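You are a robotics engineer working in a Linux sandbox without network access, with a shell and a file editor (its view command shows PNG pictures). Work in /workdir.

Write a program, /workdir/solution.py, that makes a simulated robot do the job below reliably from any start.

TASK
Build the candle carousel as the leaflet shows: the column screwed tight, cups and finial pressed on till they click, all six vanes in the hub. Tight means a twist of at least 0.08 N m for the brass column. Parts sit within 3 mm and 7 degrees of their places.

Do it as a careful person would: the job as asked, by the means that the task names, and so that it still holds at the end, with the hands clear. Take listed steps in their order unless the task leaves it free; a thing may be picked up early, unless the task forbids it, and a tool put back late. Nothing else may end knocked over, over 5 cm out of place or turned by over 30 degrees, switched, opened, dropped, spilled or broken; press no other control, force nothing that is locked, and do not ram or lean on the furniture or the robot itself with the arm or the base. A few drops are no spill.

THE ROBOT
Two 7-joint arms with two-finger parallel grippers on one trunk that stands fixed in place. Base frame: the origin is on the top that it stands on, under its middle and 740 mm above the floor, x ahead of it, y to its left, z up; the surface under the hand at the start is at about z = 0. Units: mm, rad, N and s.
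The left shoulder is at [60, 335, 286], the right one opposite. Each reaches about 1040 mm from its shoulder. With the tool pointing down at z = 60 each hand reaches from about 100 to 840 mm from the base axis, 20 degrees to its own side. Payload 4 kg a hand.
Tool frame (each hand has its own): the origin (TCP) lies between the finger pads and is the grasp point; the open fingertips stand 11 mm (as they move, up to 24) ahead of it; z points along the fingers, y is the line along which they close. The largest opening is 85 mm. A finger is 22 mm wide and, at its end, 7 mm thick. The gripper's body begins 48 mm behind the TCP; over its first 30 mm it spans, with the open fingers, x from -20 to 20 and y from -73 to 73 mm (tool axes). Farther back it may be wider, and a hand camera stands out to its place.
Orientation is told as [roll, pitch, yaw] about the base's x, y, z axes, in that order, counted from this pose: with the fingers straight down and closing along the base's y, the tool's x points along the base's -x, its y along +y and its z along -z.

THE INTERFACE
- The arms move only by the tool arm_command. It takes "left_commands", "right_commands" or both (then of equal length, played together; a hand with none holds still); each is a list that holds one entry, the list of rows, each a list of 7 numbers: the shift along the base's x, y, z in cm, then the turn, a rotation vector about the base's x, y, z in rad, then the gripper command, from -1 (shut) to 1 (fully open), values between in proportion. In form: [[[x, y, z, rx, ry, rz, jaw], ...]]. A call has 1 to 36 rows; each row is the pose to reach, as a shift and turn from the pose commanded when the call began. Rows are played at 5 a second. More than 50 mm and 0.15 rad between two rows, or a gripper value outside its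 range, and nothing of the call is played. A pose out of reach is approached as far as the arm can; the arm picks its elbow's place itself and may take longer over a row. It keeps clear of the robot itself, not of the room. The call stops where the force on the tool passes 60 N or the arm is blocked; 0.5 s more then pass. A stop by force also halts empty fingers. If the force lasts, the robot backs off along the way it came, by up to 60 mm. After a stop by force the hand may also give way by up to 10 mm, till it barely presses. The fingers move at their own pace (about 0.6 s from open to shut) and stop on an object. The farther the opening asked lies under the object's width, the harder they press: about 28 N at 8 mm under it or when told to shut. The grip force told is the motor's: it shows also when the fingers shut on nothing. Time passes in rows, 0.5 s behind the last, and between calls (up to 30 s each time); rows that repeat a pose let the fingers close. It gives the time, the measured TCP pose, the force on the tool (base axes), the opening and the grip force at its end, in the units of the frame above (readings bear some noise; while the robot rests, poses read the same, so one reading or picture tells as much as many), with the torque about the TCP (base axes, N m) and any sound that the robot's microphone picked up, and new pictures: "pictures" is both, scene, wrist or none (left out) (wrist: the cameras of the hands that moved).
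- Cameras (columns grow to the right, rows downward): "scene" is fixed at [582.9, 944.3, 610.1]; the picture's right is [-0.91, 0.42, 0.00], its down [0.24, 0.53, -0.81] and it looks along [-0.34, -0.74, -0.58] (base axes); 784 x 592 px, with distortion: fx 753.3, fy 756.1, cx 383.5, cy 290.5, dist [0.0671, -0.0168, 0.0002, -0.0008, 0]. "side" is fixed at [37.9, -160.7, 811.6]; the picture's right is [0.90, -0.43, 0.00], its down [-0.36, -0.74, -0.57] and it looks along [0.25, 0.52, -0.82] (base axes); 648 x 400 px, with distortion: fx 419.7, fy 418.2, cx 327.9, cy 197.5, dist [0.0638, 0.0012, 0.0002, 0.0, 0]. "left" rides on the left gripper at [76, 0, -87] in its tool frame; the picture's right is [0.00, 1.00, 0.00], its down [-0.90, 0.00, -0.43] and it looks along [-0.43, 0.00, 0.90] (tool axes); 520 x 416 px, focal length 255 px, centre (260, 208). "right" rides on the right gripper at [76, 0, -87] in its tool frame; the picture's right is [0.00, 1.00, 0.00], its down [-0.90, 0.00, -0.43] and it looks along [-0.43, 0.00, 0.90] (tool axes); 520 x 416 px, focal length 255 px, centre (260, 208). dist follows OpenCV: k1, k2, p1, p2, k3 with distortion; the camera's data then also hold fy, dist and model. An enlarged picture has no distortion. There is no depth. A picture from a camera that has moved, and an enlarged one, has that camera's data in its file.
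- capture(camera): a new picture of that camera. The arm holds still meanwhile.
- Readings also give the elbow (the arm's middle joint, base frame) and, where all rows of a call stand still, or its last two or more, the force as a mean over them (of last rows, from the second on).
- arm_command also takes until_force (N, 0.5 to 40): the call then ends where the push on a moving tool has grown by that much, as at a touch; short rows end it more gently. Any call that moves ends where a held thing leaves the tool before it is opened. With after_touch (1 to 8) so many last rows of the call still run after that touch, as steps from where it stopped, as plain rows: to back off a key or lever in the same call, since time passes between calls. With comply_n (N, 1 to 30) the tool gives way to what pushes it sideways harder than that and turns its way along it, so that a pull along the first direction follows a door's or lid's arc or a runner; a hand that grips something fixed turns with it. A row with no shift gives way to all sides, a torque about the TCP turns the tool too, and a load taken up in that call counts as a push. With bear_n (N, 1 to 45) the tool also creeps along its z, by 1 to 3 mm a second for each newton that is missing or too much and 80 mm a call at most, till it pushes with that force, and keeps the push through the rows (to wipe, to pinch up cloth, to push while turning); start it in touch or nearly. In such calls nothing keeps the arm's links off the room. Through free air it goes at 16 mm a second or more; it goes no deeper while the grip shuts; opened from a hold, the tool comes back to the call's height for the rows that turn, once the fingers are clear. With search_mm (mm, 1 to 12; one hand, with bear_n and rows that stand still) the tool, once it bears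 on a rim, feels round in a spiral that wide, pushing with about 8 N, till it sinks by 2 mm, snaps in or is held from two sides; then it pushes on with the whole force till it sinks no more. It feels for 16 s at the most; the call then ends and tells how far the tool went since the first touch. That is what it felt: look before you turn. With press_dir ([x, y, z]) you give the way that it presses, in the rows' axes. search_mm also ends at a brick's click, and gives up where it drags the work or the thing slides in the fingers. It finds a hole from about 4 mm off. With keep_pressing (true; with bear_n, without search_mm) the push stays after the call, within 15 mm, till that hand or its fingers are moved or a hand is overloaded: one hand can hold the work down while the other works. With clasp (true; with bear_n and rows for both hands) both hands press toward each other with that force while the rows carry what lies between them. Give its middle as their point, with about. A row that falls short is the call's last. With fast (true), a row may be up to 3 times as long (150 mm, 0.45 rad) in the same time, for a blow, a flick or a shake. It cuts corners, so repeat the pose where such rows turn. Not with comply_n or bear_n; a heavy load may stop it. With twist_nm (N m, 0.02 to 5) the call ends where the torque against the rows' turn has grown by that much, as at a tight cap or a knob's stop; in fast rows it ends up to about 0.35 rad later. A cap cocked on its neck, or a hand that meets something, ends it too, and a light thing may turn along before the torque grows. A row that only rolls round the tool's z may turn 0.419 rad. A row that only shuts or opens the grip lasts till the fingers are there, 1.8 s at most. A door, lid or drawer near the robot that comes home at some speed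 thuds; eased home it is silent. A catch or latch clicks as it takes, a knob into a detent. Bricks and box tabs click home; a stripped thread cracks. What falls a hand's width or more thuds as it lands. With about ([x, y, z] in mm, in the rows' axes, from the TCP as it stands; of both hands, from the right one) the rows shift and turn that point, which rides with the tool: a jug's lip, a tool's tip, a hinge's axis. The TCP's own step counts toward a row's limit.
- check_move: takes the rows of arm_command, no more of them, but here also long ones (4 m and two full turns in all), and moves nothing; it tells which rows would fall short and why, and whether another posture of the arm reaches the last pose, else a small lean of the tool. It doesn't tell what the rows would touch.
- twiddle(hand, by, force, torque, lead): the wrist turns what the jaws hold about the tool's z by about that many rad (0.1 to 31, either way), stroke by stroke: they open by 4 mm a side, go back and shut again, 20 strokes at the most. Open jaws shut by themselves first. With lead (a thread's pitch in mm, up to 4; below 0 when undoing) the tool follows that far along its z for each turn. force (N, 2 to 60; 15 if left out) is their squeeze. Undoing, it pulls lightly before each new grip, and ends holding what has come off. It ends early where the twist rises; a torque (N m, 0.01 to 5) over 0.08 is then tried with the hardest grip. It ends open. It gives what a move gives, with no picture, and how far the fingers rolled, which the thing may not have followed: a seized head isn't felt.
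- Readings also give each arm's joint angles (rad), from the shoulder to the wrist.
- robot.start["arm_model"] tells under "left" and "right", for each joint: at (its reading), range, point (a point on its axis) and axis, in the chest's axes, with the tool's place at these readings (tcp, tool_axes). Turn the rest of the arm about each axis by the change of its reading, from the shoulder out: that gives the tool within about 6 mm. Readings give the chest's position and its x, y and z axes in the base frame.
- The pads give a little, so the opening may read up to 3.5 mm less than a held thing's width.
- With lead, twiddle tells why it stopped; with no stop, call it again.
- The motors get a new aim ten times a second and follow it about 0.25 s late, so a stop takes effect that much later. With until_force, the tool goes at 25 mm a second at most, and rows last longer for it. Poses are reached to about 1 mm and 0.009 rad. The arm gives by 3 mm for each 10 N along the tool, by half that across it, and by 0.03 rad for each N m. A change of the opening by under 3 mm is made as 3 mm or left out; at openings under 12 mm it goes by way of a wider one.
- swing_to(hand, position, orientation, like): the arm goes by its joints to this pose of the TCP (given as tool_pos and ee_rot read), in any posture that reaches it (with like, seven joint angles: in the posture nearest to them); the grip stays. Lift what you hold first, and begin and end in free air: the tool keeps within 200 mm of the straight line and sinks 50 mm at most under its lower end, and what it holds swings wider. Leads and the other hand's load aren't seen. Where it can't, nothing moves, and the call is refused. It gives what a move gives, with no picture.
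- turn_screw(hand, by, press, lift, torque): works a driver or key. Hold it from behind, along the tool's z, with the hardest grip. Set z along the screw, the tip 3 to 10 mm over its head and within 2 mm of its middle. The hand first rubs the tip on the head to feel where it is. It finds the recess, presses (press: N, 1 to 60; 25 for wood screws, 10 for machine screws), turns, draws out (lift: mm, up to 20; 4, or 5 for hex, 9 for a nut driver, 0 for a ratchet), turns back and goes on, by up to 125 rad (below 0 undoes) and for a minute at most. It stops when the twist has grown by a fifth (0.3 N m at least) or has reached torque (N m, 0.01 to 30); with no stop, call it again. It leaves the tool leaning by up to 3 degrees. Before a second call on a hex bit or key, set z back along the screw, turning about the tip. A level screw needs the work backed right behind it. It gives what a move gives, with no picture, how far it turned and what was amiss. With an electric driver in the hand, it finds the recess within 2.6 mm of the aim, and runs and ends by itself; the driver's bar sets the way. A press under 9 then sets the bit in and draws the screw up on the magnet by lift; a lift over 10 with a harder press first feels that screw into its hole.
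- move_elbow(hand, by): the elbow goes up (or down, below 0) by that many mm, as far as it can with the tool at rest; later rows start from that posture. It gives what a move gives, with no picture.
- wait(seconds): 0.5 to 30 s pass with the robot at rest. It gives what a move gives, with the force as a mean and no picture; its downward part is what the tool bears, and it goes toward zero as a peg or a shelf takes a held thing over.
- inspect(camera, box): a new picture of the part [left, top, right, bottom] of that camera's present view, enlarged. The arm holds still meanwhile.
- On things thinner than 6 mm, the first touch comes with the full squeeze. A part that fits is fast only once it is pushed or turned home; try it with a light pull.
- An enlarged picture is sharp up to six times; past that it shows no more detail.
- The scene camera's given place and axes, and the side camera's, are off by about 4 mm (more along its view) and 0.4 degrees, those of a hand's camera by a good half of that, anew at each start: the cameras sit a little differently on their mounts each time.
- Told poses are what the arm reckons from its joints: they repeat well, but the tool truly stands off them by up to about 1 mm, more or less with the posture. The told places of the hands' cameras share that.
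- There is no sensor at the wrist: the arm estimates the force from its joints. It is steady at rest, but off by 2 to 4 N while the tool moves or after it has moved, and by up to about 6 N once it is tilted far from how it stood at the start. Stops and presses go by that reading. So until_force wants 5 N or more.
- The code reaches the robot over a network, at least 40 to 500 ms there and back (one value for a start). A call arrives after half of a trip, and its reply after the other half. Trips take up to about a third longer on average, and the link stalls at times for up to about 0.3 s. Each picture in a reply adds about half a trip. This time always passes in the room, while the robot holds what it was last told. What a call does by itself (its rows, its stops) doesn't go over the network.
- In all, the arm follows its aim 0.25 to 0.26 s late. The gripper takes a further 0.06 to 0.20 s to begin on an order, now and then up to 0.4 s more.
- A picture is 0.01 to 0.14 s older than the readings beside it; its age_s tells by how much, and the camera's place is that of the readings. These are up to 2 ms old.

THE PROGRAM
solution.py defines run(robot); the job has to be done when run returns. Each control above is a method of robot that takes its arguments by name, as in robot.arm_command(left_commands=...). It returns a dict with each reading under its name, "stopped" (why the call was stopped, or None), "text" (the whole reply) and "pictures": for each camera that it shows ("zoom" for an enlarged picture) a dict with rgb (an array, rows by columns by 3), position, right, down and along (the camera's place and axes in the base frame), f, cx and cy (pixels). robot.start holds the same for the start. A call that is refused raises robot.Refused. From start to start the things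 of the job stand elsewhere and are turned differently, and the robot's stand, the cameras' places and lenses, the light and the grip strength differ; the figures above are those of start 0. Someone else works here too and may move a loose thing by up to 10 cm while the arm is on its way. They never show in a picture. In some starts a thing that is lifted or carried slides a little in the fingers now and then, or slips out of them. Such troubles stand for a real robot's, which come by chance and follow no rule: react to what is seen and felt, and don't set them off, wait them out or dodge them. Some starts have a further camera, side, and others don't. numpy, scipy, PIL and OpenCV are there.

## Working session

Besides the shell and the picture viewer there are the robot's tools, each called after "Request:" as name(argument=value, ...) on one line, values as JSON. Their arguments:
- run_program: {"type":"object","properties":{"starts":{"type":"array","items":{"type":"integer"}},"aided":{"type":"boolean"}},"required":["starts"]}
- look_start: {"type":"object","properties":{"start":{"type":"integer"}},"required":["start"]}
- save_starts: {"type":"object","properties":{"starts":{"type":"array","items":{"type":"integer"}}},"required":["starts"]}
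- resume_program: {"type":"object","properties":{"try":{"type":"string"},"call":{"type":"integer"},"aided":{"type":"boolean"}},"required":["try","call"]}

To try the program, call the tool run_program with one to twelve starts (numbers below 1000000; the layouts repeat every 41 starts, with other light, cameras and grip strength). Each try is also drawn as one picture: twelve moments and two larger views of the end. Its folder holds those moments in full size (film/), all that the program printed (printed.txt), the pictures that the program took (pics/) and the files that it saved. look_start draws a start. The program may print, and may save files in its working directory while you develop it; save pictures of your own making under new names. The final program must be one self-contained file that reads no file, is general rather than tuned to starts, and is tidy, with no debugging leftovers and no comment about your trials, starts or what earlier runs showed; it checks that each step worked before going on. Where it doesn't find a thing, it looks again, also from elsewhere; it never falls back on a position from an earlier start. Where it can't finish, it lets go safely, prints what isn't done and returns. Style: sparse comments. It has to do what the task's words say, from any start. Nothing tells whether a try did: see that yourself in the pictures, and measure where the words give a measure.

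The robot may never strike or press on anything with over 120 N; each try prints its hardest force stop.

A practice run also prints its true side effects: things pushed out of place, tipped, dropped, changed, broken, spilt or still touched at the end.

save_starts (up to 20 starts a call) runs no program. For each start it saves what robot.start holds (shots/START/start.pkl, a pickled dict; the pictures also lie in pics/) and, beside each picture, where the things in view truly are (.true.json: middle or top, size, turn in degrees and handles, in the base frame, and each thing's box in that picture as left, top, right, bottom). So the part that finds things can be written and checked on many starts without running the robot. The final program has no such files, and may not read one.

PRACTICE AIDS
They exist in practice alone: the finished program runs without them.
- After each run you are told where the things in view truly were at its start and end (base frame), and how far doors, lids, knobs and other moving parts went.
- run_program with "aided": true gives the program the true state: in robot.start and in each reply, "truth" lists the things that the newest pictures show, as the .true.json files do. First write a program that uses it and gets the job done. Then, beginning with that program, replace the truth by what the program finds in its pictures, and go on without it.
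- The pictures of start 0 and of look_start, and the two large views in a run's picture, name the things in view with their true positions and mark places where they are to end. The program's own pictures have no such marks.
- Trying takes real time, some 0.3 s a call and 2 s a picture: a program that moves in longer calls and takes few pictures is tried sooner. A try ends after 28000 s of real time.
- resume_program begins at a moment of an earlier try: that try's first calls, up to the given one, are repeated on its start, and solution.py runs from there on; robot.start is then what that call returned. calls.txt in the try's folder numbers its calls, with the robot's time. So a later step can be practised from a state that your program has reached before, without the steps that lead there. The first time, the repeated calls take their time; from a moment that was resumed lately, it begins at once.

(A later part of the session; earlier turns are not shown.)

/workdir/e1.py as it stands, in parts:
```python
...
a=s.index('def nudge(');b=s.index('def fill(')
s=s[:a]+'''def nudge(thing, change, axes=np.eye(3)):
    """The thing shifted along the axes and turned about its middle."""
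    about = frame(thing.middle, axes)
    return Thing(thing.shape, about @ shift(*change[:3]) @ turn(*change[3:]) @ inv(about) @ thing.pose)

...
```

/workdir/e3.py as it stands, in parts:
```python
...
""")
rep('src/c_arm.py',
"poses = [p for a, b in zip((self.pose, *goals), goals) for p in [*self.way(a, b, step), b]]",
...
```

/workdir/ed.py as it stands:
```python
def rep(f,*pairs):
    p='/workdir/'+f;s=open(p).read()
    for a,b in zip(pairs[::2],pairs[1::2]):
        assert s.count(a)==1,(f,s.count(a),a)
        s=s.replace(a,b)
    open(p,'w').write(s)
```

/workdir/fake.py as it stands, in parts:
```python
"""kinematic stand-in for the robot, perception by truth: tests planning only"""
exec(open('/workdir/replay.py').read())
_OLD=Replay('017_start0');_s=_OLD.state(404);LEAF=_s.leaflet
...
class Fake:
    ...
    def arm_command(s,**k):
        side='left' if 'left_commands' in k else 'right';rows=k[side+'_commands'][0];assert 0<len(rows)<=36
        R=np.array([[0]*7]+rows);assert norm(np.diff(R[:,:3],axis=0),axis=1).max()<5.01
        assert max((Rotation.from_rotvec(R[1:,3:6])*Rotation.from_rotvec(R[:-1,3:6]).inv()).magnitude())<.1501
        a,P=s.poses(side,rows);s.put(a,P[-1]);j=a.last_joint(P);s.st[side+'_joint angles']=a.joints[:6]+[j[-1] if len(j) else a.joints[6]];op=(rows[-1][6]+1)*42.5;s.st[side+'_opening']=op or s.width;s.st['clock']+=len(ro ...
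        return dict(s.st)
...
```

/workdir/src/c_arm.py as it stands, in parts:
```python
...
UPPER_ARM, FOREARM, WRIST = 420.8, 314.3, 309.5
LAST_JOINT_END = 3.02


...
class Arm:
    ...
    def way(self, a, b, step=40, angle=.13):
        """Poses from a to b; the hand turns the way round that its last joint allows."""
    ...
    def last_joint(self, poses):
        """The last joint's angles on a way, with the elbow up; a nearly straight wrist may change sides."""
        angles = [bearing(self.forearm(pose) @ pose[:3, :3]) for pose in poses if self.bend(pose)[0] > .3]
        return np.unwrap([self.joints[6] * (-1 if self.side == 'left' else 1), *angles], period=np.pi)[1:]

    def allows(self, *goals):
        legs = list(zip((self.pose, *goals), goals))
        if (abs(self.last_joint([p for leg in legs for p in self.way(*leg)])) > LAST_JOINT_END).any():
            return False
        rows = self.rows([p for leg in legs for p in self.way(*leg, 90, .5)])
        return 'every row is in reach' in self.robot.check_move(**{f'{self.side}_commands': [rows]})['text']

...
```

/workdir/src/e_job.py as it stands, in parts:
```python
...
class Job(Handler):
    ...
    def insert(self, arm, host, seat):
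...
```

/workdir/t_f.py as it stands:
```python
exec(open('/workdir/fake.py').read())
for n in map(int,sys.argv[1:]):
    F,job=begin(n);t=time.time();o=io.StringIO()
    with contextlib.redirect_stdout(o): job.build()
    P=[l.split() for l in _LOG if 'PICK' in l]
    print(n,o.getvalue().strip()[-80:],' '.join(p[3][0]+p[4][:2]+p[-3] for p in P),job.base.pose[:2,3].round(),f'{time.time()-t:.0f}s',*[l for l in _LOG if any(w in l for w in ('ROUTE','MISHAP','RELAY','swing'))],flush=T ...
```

```bash
cd /workdir; cat > /tmp/e.py <<'EOF'
import sys; sys.path.insert(0,'/workdir')
from ed import rep
rep('src/c_arm.py', """        if (abs(self.last_joint([p for leg in legs for p in self.way(*leg)])) > LAST_JOINT_END).any():
""", """        if (abs(self.last_joint([p for leg in legs for p in self.way(*leg)])) > LAST_JOINT_END + ELBOW_HELP).any():
""")
rep('src/c_arm.py', "LAST_JOINT_END = 3.02\n", "LAST_JOINT_END, ELBOW_HELP = 3.02, .5\n")
rep('fake.py', "[j[-1] if len(j) else a.joints[6]]", "[float(np.clip(j[-1]*(-1 if side=='left' else 1),-3.0,3.0)) if len(j) else a.joints[6]]")
EOF
python /tmp/e.py; python build.py dev; cat src/e_job.py | sed -n 1,380p
```

```text
2086 lines


# ---------------------------------------------------------------- taking parts up and setting them down

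# where the pads meet a part, how far ahead of the TCP that is, the part's width there, and across what on a vane
Grip = namedtuple('Grip', 'contact depth width across', defaults=[None])
GRIPS = {COLUMN: Grip((0, 0, 98), 12, 14), CUP: Grip((0, 0, 23.6), 10, 28), CANDLE: Grip((0, 0, 40), 11, 13),
         HUB: Grip((0, 0, 13), 12, 56), FINIAL: Grip((0, 0, 9), 18, 20), VANE: Grip((7.5, 0, 25), 18.7, 4)}
BY_COLUMN = Grip((0, 0, 118), 12, 14)

FALLEN_GRIPS = {COLUMN: [Grip((0, 0, z), 12, 14) for z in (50, 35, 70, 90)],
                CUP: [GRIPS[CUP], Grip((0, 0, 7), 18, 22)], CANDLE: [Grip((0, 0, z), 12, 13) for z in (30, 45, 10)],
                HUB: [GRIPS[HUB]], FINIAL: [Grip((0, 0, 10), 18, 20)],
                VANE: [Grip((0, 0, 3.5), 17.5, 11, (1, 0, 0)), Grip((35, 0, 24.5), 14, 15, (0, 0, 1)),
                       Grip((35, 0, 24.5), 19, 15, (0, 0, 1)), Grip((62, 0, 25.2), 19, 2, (0, -.5, .866)),
                       Grip((17, 0, 24.5), 18, 15, (0, 0, 1)), Grip((12, 0, 24.5), 19, 4, (0, 1, 0))]}
# from how far off upright a part still tips onto its foot
TIPPING = {BASE: 3 * DEG, COLUMN: 3 * DEG, CUP: 15 * DEG, CANDLE: 3 * DEG, HUB: 55 * DEG, FINIAL: 15 * DEG}

OPEN_TABLE = (90, 160, 0)  # from the base toward where the loose parts stood

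Plan = namedtuple('Plan', 'score arm grasp choice goal')
Take = namedtuple('Take', 'arm grip tool load lean room')
SPINS = np.arange(36) * 10 * DEG
LEANS = np.array([0, -10, 10, -20, 20, -30, 30]) * DEG


def grasp(grip, spin, lean):
    """The tool's pose in the frame of the part."""
    return tool_pose(grip.contact, spin, lean) @ shift(z=-grip.depth)


def closings(grip, part):
    """The yaws and slopes of the lines along which the fingers may close on a fallen part."""
    if grip.across is None:
        return [(bearing(part.pose[:3, 2]) + spin, 0) for spin in SPINS[::3 if abs(part.pose[2, 2]) > .98 else 18]]
    lines = [(bearing(line) - np.pi / 2, np.arcsin(line[2])) for line in np.outer((1, -1), part.pose[:3, :3] @ grip.across)]
    return [(yaw, 0) for yaw, slope in lines if abs(slope) < .35] + [line for line in lines if .1 < abs(line[1]) < .8]


def low_grasp(grip, part, yaw, slope, lean):
    """The tool's pose at a lying part, with the pads' low corners just above what it lies on."""
    contact, tip = apply(part.pose, grip.contact), pad_tip(grip.width)
    height = (contact[2] - part.bottom() - 1.2 - abs(np.sin(slope)) * (grip.width / 2 + 13)) / np.cos(slope)
    sin, cos = abs(np.sin(lean)) + 1e-6, np.cos(lean)
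    deep = min(tip - grip.depth, height / (sin + cos))
    aside = max(0, 11 - (height - deep * cos) / sin)
    if deep > .5:
        hold = tool_pose((0, 0, 0), 0, lean) @ shift(np.sign(lean) * aside, 0, deep - tip)
        return shift(*contact) @ turn(z=yaw) @ turn(x=slope) @ hold


def lowered(load, opening, yaw, lean):
    """The tool's pose at which its load or its fingers come down on the table, the load over the origin."""
    tool = tool_pose((0, 0, 0), yaw, lean)
    part = Thing(load.shape, tool @ load.pose)
    return shift(*-part.middle[:2], -min(part.bottom(), Thing(hand(round(opening)), tool).bottom() - 1.5)) @ tool


def second_grasps(vane, opening):
    """The usual grasps that a hand which holds the vane leaves free, with their leans and the gaps."""
    giving = Thing(hand(round(opening + 9)), np.eye(4))
    for spin, lean in product((0, np.pi), LEANS[:5]):
        relative = grasp(GRIPS[VANE], spin, lean)
        gap = min(giving.gap(Thing(hand(18), vane.pose @ relative @ shift(z=-back)).skin()) for back in (0, 20))
        if gap > 1.5:
            yield relative, lean, gap


def effort(take):
    """What speaks against that way to take up a fallen part."""
    rank = FALLEN_GRIPS[take.load.shape].index(take.grip)
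    return rank + 3 * slant(take.tool) ** 2 + take.arm.strain(take.tool) - min(take.room, 5)


def righting_lean(load):
    """The lean of the hand at which its load stands upright."""
    return np.arctan2(load.pose[0, 2], -load.pose[2, 2])


def put_leans(load):
    """The leans of the hand that stand its load up and that lay it flat; None for one that is too much."""
    need = righting_lean(load)
    stand = np.sign(need) * min(abs(need), max(45 * DEG, abs(need) - TIPPING[load.shape]))
    flat = wrap(need + np.pi / 2, np.pi)
    return [lean if abs(lean) < 56 * DEG else None for lean in (stand, flat)]


def alike(shape):
    """The turns about its axis that leave a part as it is."""
    return np.arange(0, 2 * np.pi - .01, shape.period or SPINS[1])


def nearest_alike(shape, seat, pose):
    spin = bearing((inv(seat) @ pose)[:3, 0])
    return seat @ turn(z=spin - (wrap(spin, shape.period) if shape.period else 0))


class Handler(Bench):
    def plans(self, part, grip, goals, hosts=()):
        """Arms, grasps of the part and its poses at a goal; little lean and much room come first."""
        here, there = self.room(but=part.family()), self.room(but=[*hosts, *part.family()])
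        spins = (18, 0) if part.shape is VANE else range(36)
        twists = [0] if part is self.base else np.round(alike(part.shape) / SPINS[1]).astype(int)
        usual, pool = self.right if part.shape is VANE else self.left, []
        for lean, arm in product(LEANS, self.arms):
            tools = {s: part.pose @ grasp(grip, SPINS[s], lean) for s in spins}
            takes = {s: arm.mark(tool, grip.width + 16, here) for s, tool in tools.items() if slant(tool) < 45 * DEG}
            for choice, goal in enumerate(goals):
                put = lru_cache(None)(lambda s: arm.mark(goal @ grasp(grip, SPINS[s], lean), grip.width + 8, there))
                pairs = [(sorted([takes[s], put((s + k) % 36)]), s, k) for s in takes if takes[s] > 0 for k in twists]
                pairs = [(low + .1 * high, s, k) for (low, high), s, k in pairs if low > 0]
                if pairs:
                    room, spin, twist = max(pairs)
                    score = room - 8 * abs(lean) - .5 * choice - 3 * (arm is not usual)
                    pool.append(Plan(score, arm, grasp(grip, SPINS[spin], lean), choice, goal @ turn(z=SPINS[twist])))
            pool.sort(key=lambda plan: plan.score)
            while arm is self.arms[-1] and pool and (pool[-1].score > 1 or lean == LEANS[-1]):
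                yield pool.pop()

    def plan(self, part, grip, goals, hosts=()):
        """The best plan whose two ends the arm can get to, or None."""
        tried = {}

        def open_way(arm, pose, tool):
            key = arm, tool.tobytes()
            if key not in tried and len(tried) < 14:
                tried[key] = self.gets_to(arm, Thing(part.shape, pose), tool, grip.width + 8, part.family())
            return tried.get(key)

        return next((plan for plan in self.plans(part, grip, goals, hosts)
                     if all(open_way(plan.arm, pose, pose @ plan.grasp) for pose in (part.pose, plan.goal))), None)

    def gets_to(self, arm, part, tool, opening, but=()):
        return self.route(arm, backed(tool, part), opening, [tool], but) is not None

    def reach_for(self, arm, part, relative, opening):
        """Brings the open fingers round the part."""
        self.travel(arm, backed(part.pose @ relative, part), opening)
        before = part.pose
        self.check(arm, part)
        self.close_in(arm, part, nearest_alike(part.shape, part.pose, before) @ relative)

    def close_in(self, arm, part, tool):
        arm.settle(backed(tool, part))
        if arm.feel(tool, 10):
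            arm.move(backed(tool, part))
            raise Mishap(f'something is in the way to the {part.shape.name}', part.middle)
        arm.settle(tool)

    def seize(self, arm, part, width):
        opening = arm.asked
        arm.grip(0)
        if not (1 if part.shape is VANE else width - 4.5) < arm.opening < width + 3:
            arm.grip(opening)
            arm.move(backed(arm.pose, part))
            raise Mishap(f'the fingers did not get the {part.shape.name}', part.middle)
        arm.hold(part)

    def pick(self, arm, part, relative, grip, slack=16):
        self.reach_for(arm, part, relative, grip.width + slack)
        if Thing(fingers(round(grip.width)), arm.pose).bottom() < 2.5:
            arm.feel(shift(z=-3.5) @ arm.pose, 5, .7)
            arm.move(shift(z=.8 + pad_tip(grip.width) - pad_tip(arm.opening)) @ arm.pose)
        self.loose.remove(part)
        self.seize(arm, part, grip.width)
        arm.move(shift(z=4 if part is self.base else 20) @ arm.pose, step=10)

    def let_go(self, arm):
        """Opens the fingers and draws them back from what they held."""
        part = arm.held()[0]
        arm.grip(min(arm.opening + 9, 85))
        arm.move(backed(arm.pose, part), step=15)
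        return part

    def set_down(self, arm, tool, height):
        self.travel(arm, shift(z=height) @ tool)
        arm.feel(shift(z=-.3) @ tool, 8, 1.5)
        return self.let_go(arm)

    def takes(self, part):
        """The ways to take up a fallen part."""
        clearance, skin = self.room(but=[part]), part.skin()
        for grip, lean in product(FALLEN_GRIPS[part.shape], np.arange(-45, 53, 7.5) * DEG):
            for yaw, slope in closings(grip, part):
                tool = low_grasp(grip, part, yaw, slope, lean)
                if tool is None or slant(tool) > 54 * DEG:
                    continue
                load = Thing(part.shape, inv(tool) @ part.pose)
                if grip.width < 5:
                    # Shutting the fingers turns a broad face flat against them.
                    pivot, normal = apply(load.pose, grip.contact), load.pose[:3, :3] @ grip.across
                    square = between(normal, np.array([0, np.sign(normal[1]), 0]))
                    load.pose = shift(*pivot) @ turn(*square) @ shift(*-pivot) @ load.pose
                if (Thing(hand(round(grip.width + 12)), tool).gap(skin) < 0
                        or hand(round(grip.width + 3)).gap(load.skin()).min() < 0):
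                    continue
                for arm in self.arms:
                    room = arm.mark(tool, grip.width + 12, clearance)
                    if room > -1:
                        yield Take(arm, grip, tool, load, lean, room)

    def take_up(self, part, take):
        self.pick(take.arm, part, inv(part.pose) @ take.tool, take.grip, 12)
        take.arm.load = take.load

    def free_spot(self, arm, load, opening, lean, near, wanted=lambda part: True):
        """A pose of the hand, at that lean, that sets its load on a clear stretch of the table; or None."""
        clearance, tried = self.room(), 0
        spots = np.array(list(product(range(0, 700, 35), repeat=2)))
        spots = spots[((spots @ self.ground[:, :2].T + self.ground[:, 2]).max(1) < 0)
                      & (norm(spots - self.left.shoulder[:2], axis=1) > 170)]
        for spot, yaw in product(sorted(spots, key=lambda spot: norm(spot - near[:2])), SPINS[::3]):
            tool = shift(*spot) @ lowered(load, opening, yaw, lean)
            part = Thing(load.shape, tool @ load.pose)
            if arm.reaches(tool, 130 * DEG) and clearance(part) > 20 and arm.mark(tool, opening + 9, clearance) > 9:
                tried += 1
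                if tried % 5 == 1 and wanted(part) and self.gets_to(arm, part, tool, opening + 9):
                    return tool
                if tried > 150:
                    break

    def put_aside(self, arm):
        leans = [] if arm.load.shape is VANE else [lean for lean in put_leans(arm.load) if lean is not None]
        for lean in *leans, 0:
            tool = self.free_spot(arm, arm.load, arm.opening, lean, self.base.middle + OPEN_TABLE)
            if tool is not None:
                self.hint = self.set_down(arm, tool, 15).middle
                return
        raise Mishap(f'there is no free spot for the {arm.load.shape.name}')

    def relay(self, part, goals, hosts):
        """Stands a round part up, else lays it flat, else only moves it, to where a hand can go on with it."""
        def handy(put):
            if tilt(put.pose) > TIPPING[part.shape] + 8 * DEG:
                stages = 1 if abs(put.pose[2, 2]) < .35 else 2
                return any(lean is not None for take in self.takes(put) for lean in put_leans(take.load)[:stages])
            put = Thing(part.shape, shift(*put.pose[:2, 3]))
            return any(plan.score > -2 for plan in self.plans(put, GRIPS[part.shape], goals, hosts))

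        options, barred, patience = [], [], 12
        for take in self.takes(part):
            for stage, lean in enumerate([*put_leans(take.load), take.lean]):
                if lean is not None:
                    topple = abs(righting_lean(take.load) - lean) * (stage == 0)
                    drop = Thing(part.shape, lowered(take.load, take.grip.width, 0, lean) @ take.load.pose).bottom()
                    cost = 100 * stage + 6 * topple + .6 * drop + 3 * lean ** 2 + effort(take)
                    options.append((cost, take, lean))
        for _, take, lean in sorted(options, key=lambda option: option[0]):
            if any(take is other for other in barred) or not patience:
                continue
            if not self.gets_to(take.arm, part, take.tool, take.grip.width + 12):
                barred.append(take)
                continue
            patience -= 1
            spot = self.free_spot(take.arm, take.load, take.grip.width, lean, part.middle, handy)
            if spot is not None:
                self.take_up(part, take)
                self.hint = self.set_down(take.arm, spot, 15).middle
                return True

    def pushes(self, part):
        """Arms, and poses between which their shut fingertips push the part toward free room."""
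        clearance, skin = self.room(but=[part]), part.skin()
        homeward, options = unit(self.base.middle + OPEN_TABLE - part.middle), []
        for way in ring(1, 0, 16):
            rooms = [min(thing.gap(skin + far * way) for thing in self.things([part])) for far in (0, 10, 25, 45, 60)]
            if min(rooms) > min(rooms[0], 2) - 1.5:
                across, merit = np.cross(UP, way), np.mean(rooms[2:]) + 4 * way @ homeward
                aside = max(0, abs((skin - part.middle) @ across).max() - 16)
                options += [(merit - abs(side) / 6 + self.chance.uniform(0, 8), way, part.middle + side * across)
                            for side in {0, -aside, aside}]
        for _, way, aim in sorted(options, key=lambda option: -option[0]):
            for level, lean, spin in product((1.5, 21.5), (0, -22, 22, -45, 45), SPINS[::9]):
                tool = tool_pose(aim, bearing(way) + spin, lean * DEG)
                tool = shift(z=level - Thing(hand(0), tool).bottom()) @ tool
                line = [shift(*-back * way) @ tool for back in range(90, -10, -3)]
                gaps = np.array([Thing(hand(0), pose).gap(skin) for pose in line])
                for arm in self.arms if gaps[0] > 3 and gaps.min() < -3 else ():
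                    stroke = [shift(*far * way) @ line[np.argmax(gaps <= 3) - 1] for far in (0, 20, 40, 60)]
                    if all(arm.mark(pose, 0, clearance, 0) > -.5 for pose in stroke):
                        yield arm, stroke[0], stroke[-1]

    def shove(self, part):
        for arm, first, last in islice(self.pushes(part), 20):
            if self.route(arm, shift(z=45) @ first, 0, [first, last]):
                self.travel(arm, shift(z=45) @ first, 0)
                if not arm.feel(first, 7, 3):
                    arm.feel(last, 9, 3)
                arm.move(shift(z=45) @ arm.pose, step=10)
                self.loose.remove(part)
                self.hint = part.middle + (last - first)[:3, 3]
                return True

    # ------------------------------------------------------------ from hand to hand

    def rescue(self, vane):
        """Takes up a fallen vane, if it can be so that the other hand gets at its stem; tells with which arm."""
        def cost(take):
            handy = any(second_grasps(take.load, take.grip.width))
            return 20 * (not handy) + 6 * abs(np.arccos(-take.load.pose[2, 2]) - 1.6) + effort(take)

        for take in sorted(self.takes(vane), key=cost)[:40]:
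            if self.gets_to(take.arm, vane, take.tool, take.grip.width + 12):
                self.take_up(vane, take)
                return take.arm

    def meetings(self, giver, goals, hosts):
        """Poses for the hand with the vane, each with the other hand's grasp and the goal that it then reaches."""
        taker, options = self.other(giver), []
        clearance, there = self.room(), self.room(but=hosts)
        for relative, lean, gap in second_grasps(giver.load, giver.opening):
            second = giver.load.pose @ relative
            choices = [k for k, goal in enumerate(goals) if taker.mark(goal @ relative, 12, there) > 0]
            if not choices:
                continue
            level = turn(*between(unit(UP + second[:3, 2]), -UP))
            for x, y, z, yaw in product((250, 320, 390), (80, 160, 240), (220, 290, 360), SPINS[::2]):
                tool = shift(x, y, z) @ turn(z=yaw) @ level
                if giver.reaches(tool) and taker.reaches(tool @ second):
                    cost = giver.strain(tool) + taker.strain(tool @ second) + z / 200 + abs(lean) - min(gap, 6) / 3
                    options.append((cost, tool, relative, choices[0]))
        for _, tool, relative, choice in sorted(options, key=lambda option: option[0]):
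            vane = giver.held(tool)[0]
            if (clearance(vane) > 15 and giver.mark(tool, 24, clearance, 60) > 9
                    and taker.mark(vane.pose @ relative, 20, clearance, 60) > 9):
                yield tool, relative, choice

    def meet(self, giver, goals, hosts):
        """Brings the hands together; tells the other hand's grasp and the goal chosen."""
        taker = self.other(giver)
        for _ in range(2):
            for tool, relative, choice in islice(self.meetings(giver, goals, hosts), 0, 60, 4):
                if self.route(giver, tool, giver.opening):
                    self.travel(giver, tool)
                    vane = giver.held()[0]
                    if self.gets_to(taker, vane, vane.pose @ relative, 18):
                        self.travel(taker, backed(vane.pose @ relative, vane), 18)
                        return relative, choice
            self.park(giver)
        raise Mishap('the hands could not meet')

    def measure_between(self, giver, taker):
        """Finds with both cameras how the vane lies in the giving hand."""
        held, pads = giver.held()[0], giver.pose @ shift(z=19)
        own, facing = [arm.look(held.corners(), 20) for arm in (giver, taker)]
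        own.cover.pop()
        facing.cover += own.cover
        fits = []
        for x, z, a, b in self.chance.normal(0, np.linspace(0, (5, 4, .12, .3), 80)):
            vane = Thing(VANE, pads @ shift(x, 0, z) @ turn(a, b) @ inv(pads) @ held.pose)
            vane = refine([own], vane, (), (2, 2, 2, .1, .1, .1), reaches=(3, 2, 1.4, 1, .7))
            seen = measure(facing, vane, (), (6, 6, 0, 0, 0, 0), (2, 2, 1, .03, .03, .03), facing.axes)
            fits.append((*seen, agreement(own, vane)))
        pose, *agree = max(fits, key=lambda fit: fit[1] + fit[2])
        if min(agree) < .38:
            raise Mishap('the vane lies askew in the fingers')
        giver.load.pose = inv(giver.pose) @ pose

    def hand_over(self, giver, goals, hosts):
        """Passes the vane to the other hand, which takes it as the hub needs it; tells the goal chosen."""
        taker = self.other(giver)
        giver.staying = True
        try:
            for _ in range(3):
                self.park(taker)
                relative, choice = self.meet(giver, goals, hosts)
                self.measure_between(giver, taker)
                vane = giver.held()[0]
                free = any(np.allclose(relative, other) for other, _, _ in second_grasps(giver.load, giver.opening))
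                if free and norm(taker.wrist(backed(vane.pose @ relative, vane)) - taker.wrist(taker.pose)) < 45:
                    self.close_in(taker, vane, vane.pose @ relative)
                    self.seize(taker, vane, 5)
                    self.let_go(giver)
                    return choice
        finally:
            giver.staying = False
        raise Mishap('the hands could not pass the vane on')
```

```bash
cd /workdir; cat src/e_job.py | sed -n 381,740p
```

```text
# ---------------------------------------------------------------- the job

# what takes a part, where, how deep, and where the part waits while the camera lines it up
Fit = namedtuple('Fit', 'host seats entry lookout')
LEAFLET = {COLUMN: Fit(BASE, [shift(z=24)], 6, (0, 0, 25)),
           CUP: Fit(BASE, [socket @ shift(z=1) for socket in SOCKETS], 4, (0, 0, 45)),
           CANDLE: Fit(CUP, [shift(z=8)], 16, (0, 0, 35)),
           HUB: Fit(COLUMN, [shift(z=119.5)], 21.5, (28, 0, 14)),
           FINIAL: Fit(HUB, [shift(z=28)], 7, (0, 0, 30)),
           VANE: Fit(HUB, SLOTS, 17, (0, 32, 25))}

PATIENCE, TIME_LIMIT = 18, 2400

TURNING_HAND = Shape('hand', None, [lathe((25, 24), (42, -20), (72, -60)), lathe((100, -80), (100, -175), (55, -330))])


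class Job(Handler):
    def __init__(self, robot):
        super().__init__(robot)
        self.robot, self.fast, self.target = robot, [], None

    def build(self):
        best = setbacks = 0
        while setbacks < PATIENCE and max(arm.clock for arm in self.arms) < TIME_LIMIT:
            try:
                if not self.advance():
                    break
            except (Mishap, self.robot.Refused) as trouble:
                print(trouble)
                near = getattr(trouble, 'near', None)
                self.hint = self.hint if near is None else near
                setbacks += 4 * ('not in sight' in str(trouble))
            progress = len(self.base.family()) + len(self.fast)
            best, setbacks = (progress, 0) if progress > best else (best, setbacks + 1)
        self.withdraw()
        undone = list(self.left_to_do())
        print('not done: ' + ', '.join(undone) if undone else 'the carousel is built')

    def advance(self):
        """Takes the leaflet's next step; False when there is none."""
        if self.ground is None:
            self.survey()
        for arm in self.arms:
            if arm.wound_up():
                self.park(arm, afresh=True)
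            if arm.load and (not self.target or arm.misses > 2):
                self.target = None
                self.put_aside(arm)
        if self.hint is not None:
            self.search([BASE], chain(self.views_of(self.hint), self.rounds(*self.arms)))
            if self.base in self.loose and any(part.shape is VANE for part in self.base.family()):
                self.look_over()
            self.search(COUNTS, chain(self.views_of(self.hint), self.rounds(*self.arms)))
            self.hint = None
        if self.base not in self.loose:
            raise Mishap('the base is not in sight', self.base.middle)
        for shape in LEAFLET:
            if self.slack(shape):
                (self.tighten if shape is COLUMN else self.press)(self.slack(shape)[0])
                return True
            if self.free_seats(shape):
                self.install(shape)
                return True
        self.look_over()
        return self.hint is not None

    def withdraw(self):
        for arm in self.arms:
            try:
                if arm.load:
                    self.put_aside(arm)
                self.park(arm)
            except (Mishap, self.robot.Refused) as trouble:
                print(trouble)

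    def free_seats(self, shape):
        fit = LEAFLET[shape]
        return [(host, seat) for host in self.base.family() if host.shape is fit.host for seat in fit.seats
                if all(norm((host.pose @ seat - part.pose)[:3, 3]) > 9 for part in host.fitted)]

    def slack(self, shape):
        return [part for part in self.base.family()
                if part.shape is shape and shape in (COLUMN, CUP, FINIAL) and part not in self.fast]

    def left_to_do(self):
        for shape in LEAFLET:
            short = COUNTS[shape] - sum(part.shape is shape for part in self.base.family())
            if short:
                yield f'{short} x {shape.name} not fitted'
            if self.slack(shape):
                yield f'{shape.name} not made fast'

    def adopt(self, thing, eye):
        axis = [(0, 0, 24.5), (30, 0, 24.5)] if thing.shape is VANE else [(0, 0, 0), (0, 0, 25)]
        for host, seat in self.free_seats(thing.shape):
            goal = nearest_alike(thing.shape, host.pose @ seat, thing.pose)
            if (abs(apply(goal, axis) - apply(thing.pose, axis)) < (4, 4, 7)).all():
                host.fitted.append(Thing(thing.shape, goal))
                return
        super().adopt(thing, eye)

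    def look_over(self):
        """Finds how the hub has turned, and whether its vanes are still there."""
        hub, absent = next(part for part in self.base.family() if part.shape is HUB), []
        for arm, pose in islice(self.views_of(self.base.middle), 2):
            self.travel(arm, pose, 85)
            picture = arm.look(apply(self.base.pose, lathe((80, 0), (100, 180))))
            self.check(arm, self.base, picture)
            vanes, wood = [part for part in hub.fitted if part.shape is VANE], picture.colour('wood')

            def matches(angle):
                change = hub.pose @ turn(z=angle) @ inv(hub.pose)
                turned = [Thing(VANE, change @ vane.pose) for vane in vanes]
                return wood[picture.silhouette(turned) > 0].mean() - .03 * abs(angle)

            hub.move_to(hub.pose @ turn(z=max(np.arange(-180, 180, 2) * DEG, key=matches)))
            before, absent = absent, [vane for vane in vanes if fill(picture, vane, self.screens(vane)) < .2]
            for vane in set(before) & set(absent):
                self.hint = self.unseat(vane)
            if not absent:
                break

    def unseat(self, part):
        next(host for host in self.base.family() if part in host.fitted).fitted.remove(part)
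        return part.middle

    # ------------------------------------------------------------ fitting

    def install(self, shape):
        arm = next((arm for arm in self.arms if arm.load), None) or self.fetch(shape)
        if arm:
            seats = [self.target, *self.free_seats(shape)]
            host, seat = next((pair for pair in seats if self.lookout(arm, *pair) is not None), self.target)
            arm.misses += 1
            self.insert(arm, host, seat)
            part = self.let_go(arm)
            host.fitted.append(part)
            self.verify(arm, part, host.pose @ seat)

    def fetch(self, shape):
        """Takes up a loose part of that kind and chooses its seat; None if the part first had to be turned."""
        self.target = None
        if shape in (CUP, CANDLE, HUB) and self.margin(self.base.pose) < 0:
            self.shift_base()
        seats = self.free_seats(shape)
        host, seat = seats[0]
        parts = sorted((part for part in self.loose if part.shape is shape), key=lambda part: apart(part.pose, host.pose))
        if not parts:
            raise Mishap(f'a {shape.name} is not in sight', self.base.middle)
        if shape is VANE:
            # The hemmed-in vanes go first, while they have the choice of slots; the hub is kept in balance.
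            parts.sort(key=lambda part: min(apart(part.pose, post.pose) for post in self.fixtures))
            weight = sum(part.middle - host.middle for part in host.fitted)
            seats.sort(key=lambda pair: np.round((host.pose @ pair[1])[:2, 0] @ weight[:2] / 20))
        elif shape is HUB:
            away = bearing(host.pose[:3, 3] - self.right.shoulder)
            seats = [(host, seat @ turn(z=away + 30 * DEG - bearing(host.pose[:3, 0])))]
        else:
            seats = seats[:1]
        goals = [host.pose @ seat for host, seat in seats]
        for part in parts:
            plan = self.plan(part, GRIPS[shape], goals, [host])
            if plan:
                self.pick(plan.arm, part, plan.grasp, GRIPS[shape])
                self.target = seats[plan.choice]
                return plan.arm
        for part in sorted(parts, key=lambda part: -tilt(part.pose)):
            if shape is VANE and (giver := self.rescue(part)):
                self.target = seats[self.hand_over(giver, goals, [host])]
                return self.other(giver)
            if shape is not VANE and self.relay(part, goals, [host]):
                return None
        if not any(map(self.shove, parts)):
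            raise Mishap(f'no hand can take the {shape.name}')

    def lookout(self, arm, host, seat):
        """A pose near the seat from which the camera sees both it and the held part; None if there is no room."""
        shape, clearance = arm.load.shape, self.room(but=[host])
        fit, options = LEAFLET[shape], []
        for twist, side in product(alike(shape), (1, -1) if fit.lookout[1] else (1,)):
            tool = host.pose @ seat @ turn(z=twist) @ inv(arm.load.pose)
            offset = apply(turn(z=lean_and_yaw(tool)[1]), np.multiply(fit.lookout, (1, side, 1))) + fit.entry * UP
            pose = shift(*offset) @ tool
            room = min(arm.mark(p, arm.opening + 9, clearance, 0, 0) for p in (tool, pose))
            awkward = .5 * abs(arm.roll(pose) - arm.roll(arm.pose)) + 2 * (not arm.reaches(shift(z=30) @ pose))
            options.append((room - awkward * (room > 3), pose))
        score, pose = max(options, key=lambda option: option[0])
        return pose if score > -1.5 else None

    def insert(self, arm, host, seat):
        shape, lookout = arm.load.shape, self.lookout(arm, host, seat)
        if lookout is None:
            raise Mishap(f'the hand has no room at the {host.shape.name}')
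        self.travel(arm, lookout)
        self.check(arm, self.base)
        entry, before = LEAFLET[shape].entry, host.pose
        picture = arm.look(np.vstack([arm.held()[0].corners(), apply(host.pose @ seat, ring(15, entry))]), 12)
        self.measure_load(arm, picture)
        if host is not self.base:
            self.check(arm, host, picture)
        if shape is VANE and host.fitted[1:] and abs(bearing((inv(before) @ host.pose)[:3, 0])) > 8 * DEG:
            raise Mishap('the hub has turned', host.middle)
        goal = nearest_alike(shape, host.pose @ seat, arm.held()[0].pose)
        tool, over = (goal @ shift(z=height) @ inv(arm.load.pose) for height in (-.3, entry + 3))
        high = shift(z=max(8, arm.pose[2, 3] - over[2, 3])) @ over
        arm.move(high, step=15)
        if not arm.feel(over, 10):
            around = apply(turn(z=lean_and_yaw(tool)[1]), ring(1.6, 0, 6)[[0, 3, 1, 4, 2, 5]])
            for offset in [(0, 0, 0), *around][:7 if arm.misses > 1 else 1]:
                arm.settle(shift(*offset) @ over)
                if self.sink(arm, shift(*offset) @ tool, entry):
                    return
                arm.move(shift(*offset) @ over, step=10)
        arm.move(high, step=10)
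        raise Mishap(f'the {shape.name} did not go in', host.middle if arm.misses > 1 else None)

    def sink(self, arm, tool, entry):
        """Lowers the held part into its seat, and wiggles it if it sticks on the way."""
        arm.feel(tool, 8, 1.5)
        short = arm.pose[2, 3] - tool[2, 3]
        if 2 < short < entry * .6:
            spiral = np.tile(ring(1, 0, 6), (4, 1)) - np.linspace(0, short * UP, 24)
            arm.play([shift(*point) @ arm.pose for point in spiral] + [tool], until_force=7)
            return arm.pose[2, 3] - tool[2, 3] < 3.5
        return short < min(2.5, entry / 2)

    def measure_load(self, arm, picture):
        """Finds how the part lies in the fingers, where it may have slid."""
        part, axes = arm.held()[0], arm.pose[:3, :3]
        picture.cover.pop()
        fits = [(*measure(picture, part, (), (1, 1, 0, 0, 0, 0), (.5, .5, .5, .01, .01, .02), axes), 0)]
        for x, z, odds in (1, 0, .07), (0, 1, .07), (1, 1, .14):
            spread, sigma = (11 * x, 0, 14 * z, 0, .35, 0), (.5 + 2.5 * x, .5, .5 + 2.5 * z, .01, .2, .02)
            fits.append((*measure(picture, part, (), spread, sigma, axes), odds))
        pose, agrees, _ = max(fits, key=lambda fit: fit[1] - fit[2])
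        sagged = part.shape is VANE and fill(picture, Thing(BLADE, pose)) < .55 * fill(picture, Thing(VANE, pose))
        if sagged:
            arm.load.pose, arm.misses = arm.load.pose @ shift(z=-10) @ turn(y=.5), 3
        if sagged or agrees < (.28 if part.shape is VANE else .36):
            raise Mishap(f'the {part.shape.name} lies askew in the fingers')
        arm.load.pose = inv(arm.pose) @ pose
        picture.cover += arm.held()

    def verify(self, arm, part, seat):
        picture = arm.look(part.corners())
        sag = 1.5 if part.shape is VANE else .3
        seen = self.confirm(picture, part, .4, spread=(2, 2, 0, 0, 0, 0), sigma=(1, 1, sag, .03, .03, .03))
        if not seen or norm((seat - part.pose)[:3, 3]) > 3.5:
            raise Mishap(f'the {part.shape.name} is not in its seat', self.unseat(part))
        if part.shape is not VANE:
            part.move_to(nearest_alike(part.shape, seat, part.pose))

    # ------------------------------------------------------------ making fast

    def stance(self, part, grip, arms, leans, opening):
        """An arm and its pose, relative to the part, to work on a fitted part."""
        clearance = self.room(but=[part, self.base])
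        for lean, arm in product(leans, sorted(arms, key=self.parked)):
            tools = [part.pose @ grasp(grip, spin, lean) for spin in SPINS]
            marks = np.array([arm.mark(tool, opening, clearance, 30) for tool in tools])
            turning = np.array([abs(arm.roll(tool) - arm.roll(arm.pose)) for tool in tools])
            if marks.max() > 0:
                return arm, grasp(grip, SPINS[np.argmax(marks - turning * (marks > 3) / 2)], lean)
        raise Mishap(f'no hand can get at the {part.shape.name}')

    def press(self, part):
        opening = 14 if part.shape is CUP else 0
        on_top = Grip((0, 0, part.shape.high[2]), pad_tip(opening), 0)
        arm, relative = self.stance(part, on_top, self.arms, LEANS[:5], opening)
        self.travel(arm, shift(z=14) @ part.pose @ relative, opening)
        over = shift(z=2) @ part.pose @ relative
        arm.settle(over)
        arm.sounds = ''
        for force in (19, 25, 31, 37):
            arm.play([arm.pose] * 6, bear_n=force, press_dir=[0, 0, -1])
            if 'snap' in arm.sounds or 'click' in arm.sounds:
                self.fast.append(part)
                part.move_to(part.pose @ shift(z=-1))
                break
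        arm.move(shift(z=20) @ over)
        if part not in self.fast:
            raise Mishap(f'the {part.shape.name} did not click', self.unseat(part))

    def tighten(self, column):
        arm, relative = self.stance(column, GRIPS[COLUMN], [self.left], [0], 30)
        self.steady_base()
        try:
            self.reach_for(arm, column, relative, 30)
            for _ in range(4):
                reply = arm.note(self.robot.twiddle(hand=arm.side, by=31, lead=1, torque=.13))
                if reply['stopped']:
                    break
            if 'twist' in (reply['stopped'] or ''):
                column.move_to(self.base.pose @ shift(z=20))
                self.fast.append(column)
            arm.grip(30)
            arm.move(shift(z=70) @ arm.pose)
        finally:
            self.right.staying = False
            self.right.move(shift(z=25) @ self.right.pose, step=8)
            self.right.move(self.right.pose @ shift(z=-60), step=20)
        for arm in self.arms:
            self.park(arm)
        if column not in self.fast:
            raise Mishap('the column is not tight')

    def steady_base(self):
        """The right hand bears on the base, leaning out from where the left one will turn."""
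        arm, centre = self.right, self.base.pose[:3, 3]
        clearance = self.room(but=[self.base], extra=[Thing(TURNING_HAND, tool_pose(centre + 130 * UP, 0))])
        options = []
        for aside, lean, roll in product(range(-40, 41, 5), (32, 40, 46), (-35, 0, 35)):
            spot = centre + apply(turn(z=bearing(centre - arm.shoulder) + aside * DEG), (-62, 0, 24))
            tool = grasp(Grip(spot, pad_tip(0), 0), bearing(spot - arm.shoulder), -lean * DEG) @ turn(z=roll * DEG)
            if all(norm(spot - (self.base.pose @ socket)[:3, 3]) > 28 for socket in SOCKETS):
                room = arm.mark(tool, 0, clearance, 70)
                options.append((room - (abs(aside) + lean + abs(roll) / 2) / 50 * (room > 3), tool))
        score, tool = max(options, key=lambda option: option[0])
        if score < 0:
            raise Mishap('the right hand has no room at the base')
        self.travel(arm, tool @ shift(z=-70), 0)
        arm.move(shift(z=5) @ tool, step=20)
        arm.feel(shift(z=-4) @ tool, 6, 1)
        arm.play([arm.pose] * 8, bear_n=15, keep_pressing=True, press_dir=[0, 0, -1])
        arm.staying = True

    # ------------------------------------------------------------ the base's place

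    def margin(self, pose):
        """By how much the left hand reaches all sockets and the right one all slots."""
        reach = [self.left.slack(apply(pose @ socket, (0, 0, 34))) for socket in SOCKETS]
        return min(*reach, self.right.slack(apply(pose, (0, 0, 225))) - 26)

    def shift_base(self):
        base, clearance = self.base, self.room(self.base.family())
        places = [shift(x, y) @ turn(z=bearing(base.pose[:3, 0]) + spin * DEG)
                  for x, y, spin in product(range(280, 440, 8), range(200, 330, 8), range(-60, 60, 10))]

        def merit(pose):
            reach = self.margin(pose)
            room = clearance(Thing(BASE, pose)) - 5 if reach > -30 else 0
            return min(reach, room, 8) - apart(pose, base.pose) / 100

        goal = max(places, key=merit)
        if merit(goal) < self.margin(base.pose) + 4:
            return
        plan = self.plan(base, BY_COLUMN, [goal])
        if plan:
            self.pick(plan.arm, base, plan.grasp, BY_COLUMN)
            base.move_to(on_table(self.set_down(plan.arm, plan.goal @ inv(plan.arm.load.pose), 4).pose))
            self.loose.append(base)
            self.check(plan.arm, base)


def run(robot):
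    Job(robot).build()
```

```bash
cd /workdir; (timeout 400 python t_f.py 1 5 9 13 2>&1 | tail -12 | cut -c1-200) & (timeout 400 python t_r.py CANDLE 0 5 2>&1 | tail -12 | cut -c1-200); wait; cat build.py
```

```text
0 rest 1 [492. 371.] gap 1 ok 4s PICK left t0 l0 y175 | PUT base t0 d-0.0 l0 | PICK left t90 l7 y166 | PUT candle t90 d0.3 l7 | PICK left t90 l37 y180 | PUT candle t3 d-0.0 l49 | PICK left t0 l0 y-170
1 rest 1 [500. 406.] gap 4 ok 10s PICK left t0 l0 y175 | PUT base t0 d-0.0 l0 | shove x x x x x x x | PICK right t90 l45 y-140 | PUT candle t0 d-0.0 l45 | PICK left t0 l0 y-160
2 rest 0 [495. 316.] gap 13 ok 2s PICK left t0 l0 y175 | PUT base t0 d-0.0 l0 | PICK left t0 l0 y-179
3 rest 0 [435. 358.] gap 21 ok 2s PICK left t0 l0 y175 | PUT base t0 d-0.0 l0 | PICK left t0 l0 y-175
4 rest 1 [479. 374.] gap 7 ok 5s PICK left t0 l0 y175 | PUT base t0 d-0.0 l0 | PICK left t90 l7 y170 | PUT candle t90 d0.3 l7 | PICK left t90 l37 y180 | PUT candle t3 d-0.0 l49 | PICK left t0 l0 y-170
1 the carousel is built lco0 lba0 lcu10 lcu10 lcu10 lca0 lca0 lca0 lhu10 lfi0 rva22 rva2 rva2 rva2 rva2 rva2 [320. 240.] 21s
5 the carousel is built lco0 lba0 lcu10 lcu10 lcu10 lca0 lca0 lca0 lhu0 lfi0 rva22 rva2 rva2 rva2 rva2 rva2 [320. 248.] 18s
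9 the carousel is built lco0 lba0 lcu10 lcu10 lcu10 lca0 lca0 lca0 lhu20 lfi0 rva22 rva2 rva2 rva2 rva2 rva2 [320. 240.] 19s
13 the carousel is built lco0 lba0 lcu10 lcu10 lcu10 lca0 lca0 lca0 lhu0 lfi0 rva22 rva2 rva2 rva2 rva2 rva2 [320. 248.] 20s
"""build.py [dev|final] [run_dir call]"""
import sys,glob,pickle,base64
src=''.join(open(f).read() for f in sorted(glob.glob('/workdir/src/*.py')))
if sys.argv[1]=='dev':
    src+=open('/workdir/hook.py').read()
    if len(sys.argv)>2:
        st=pickle.load(open(sys.argv[2]+'/record.pkl','rb'))[1];n=int(sys.argv[3])
        src+=f'\n_RESUME=({n},{base64.b64encode(st[n])!r})\n'
compile(src,'s','exec');open('/workdir/solution.py','w').write(src);print(len(src.splitlines()),'lines')
```

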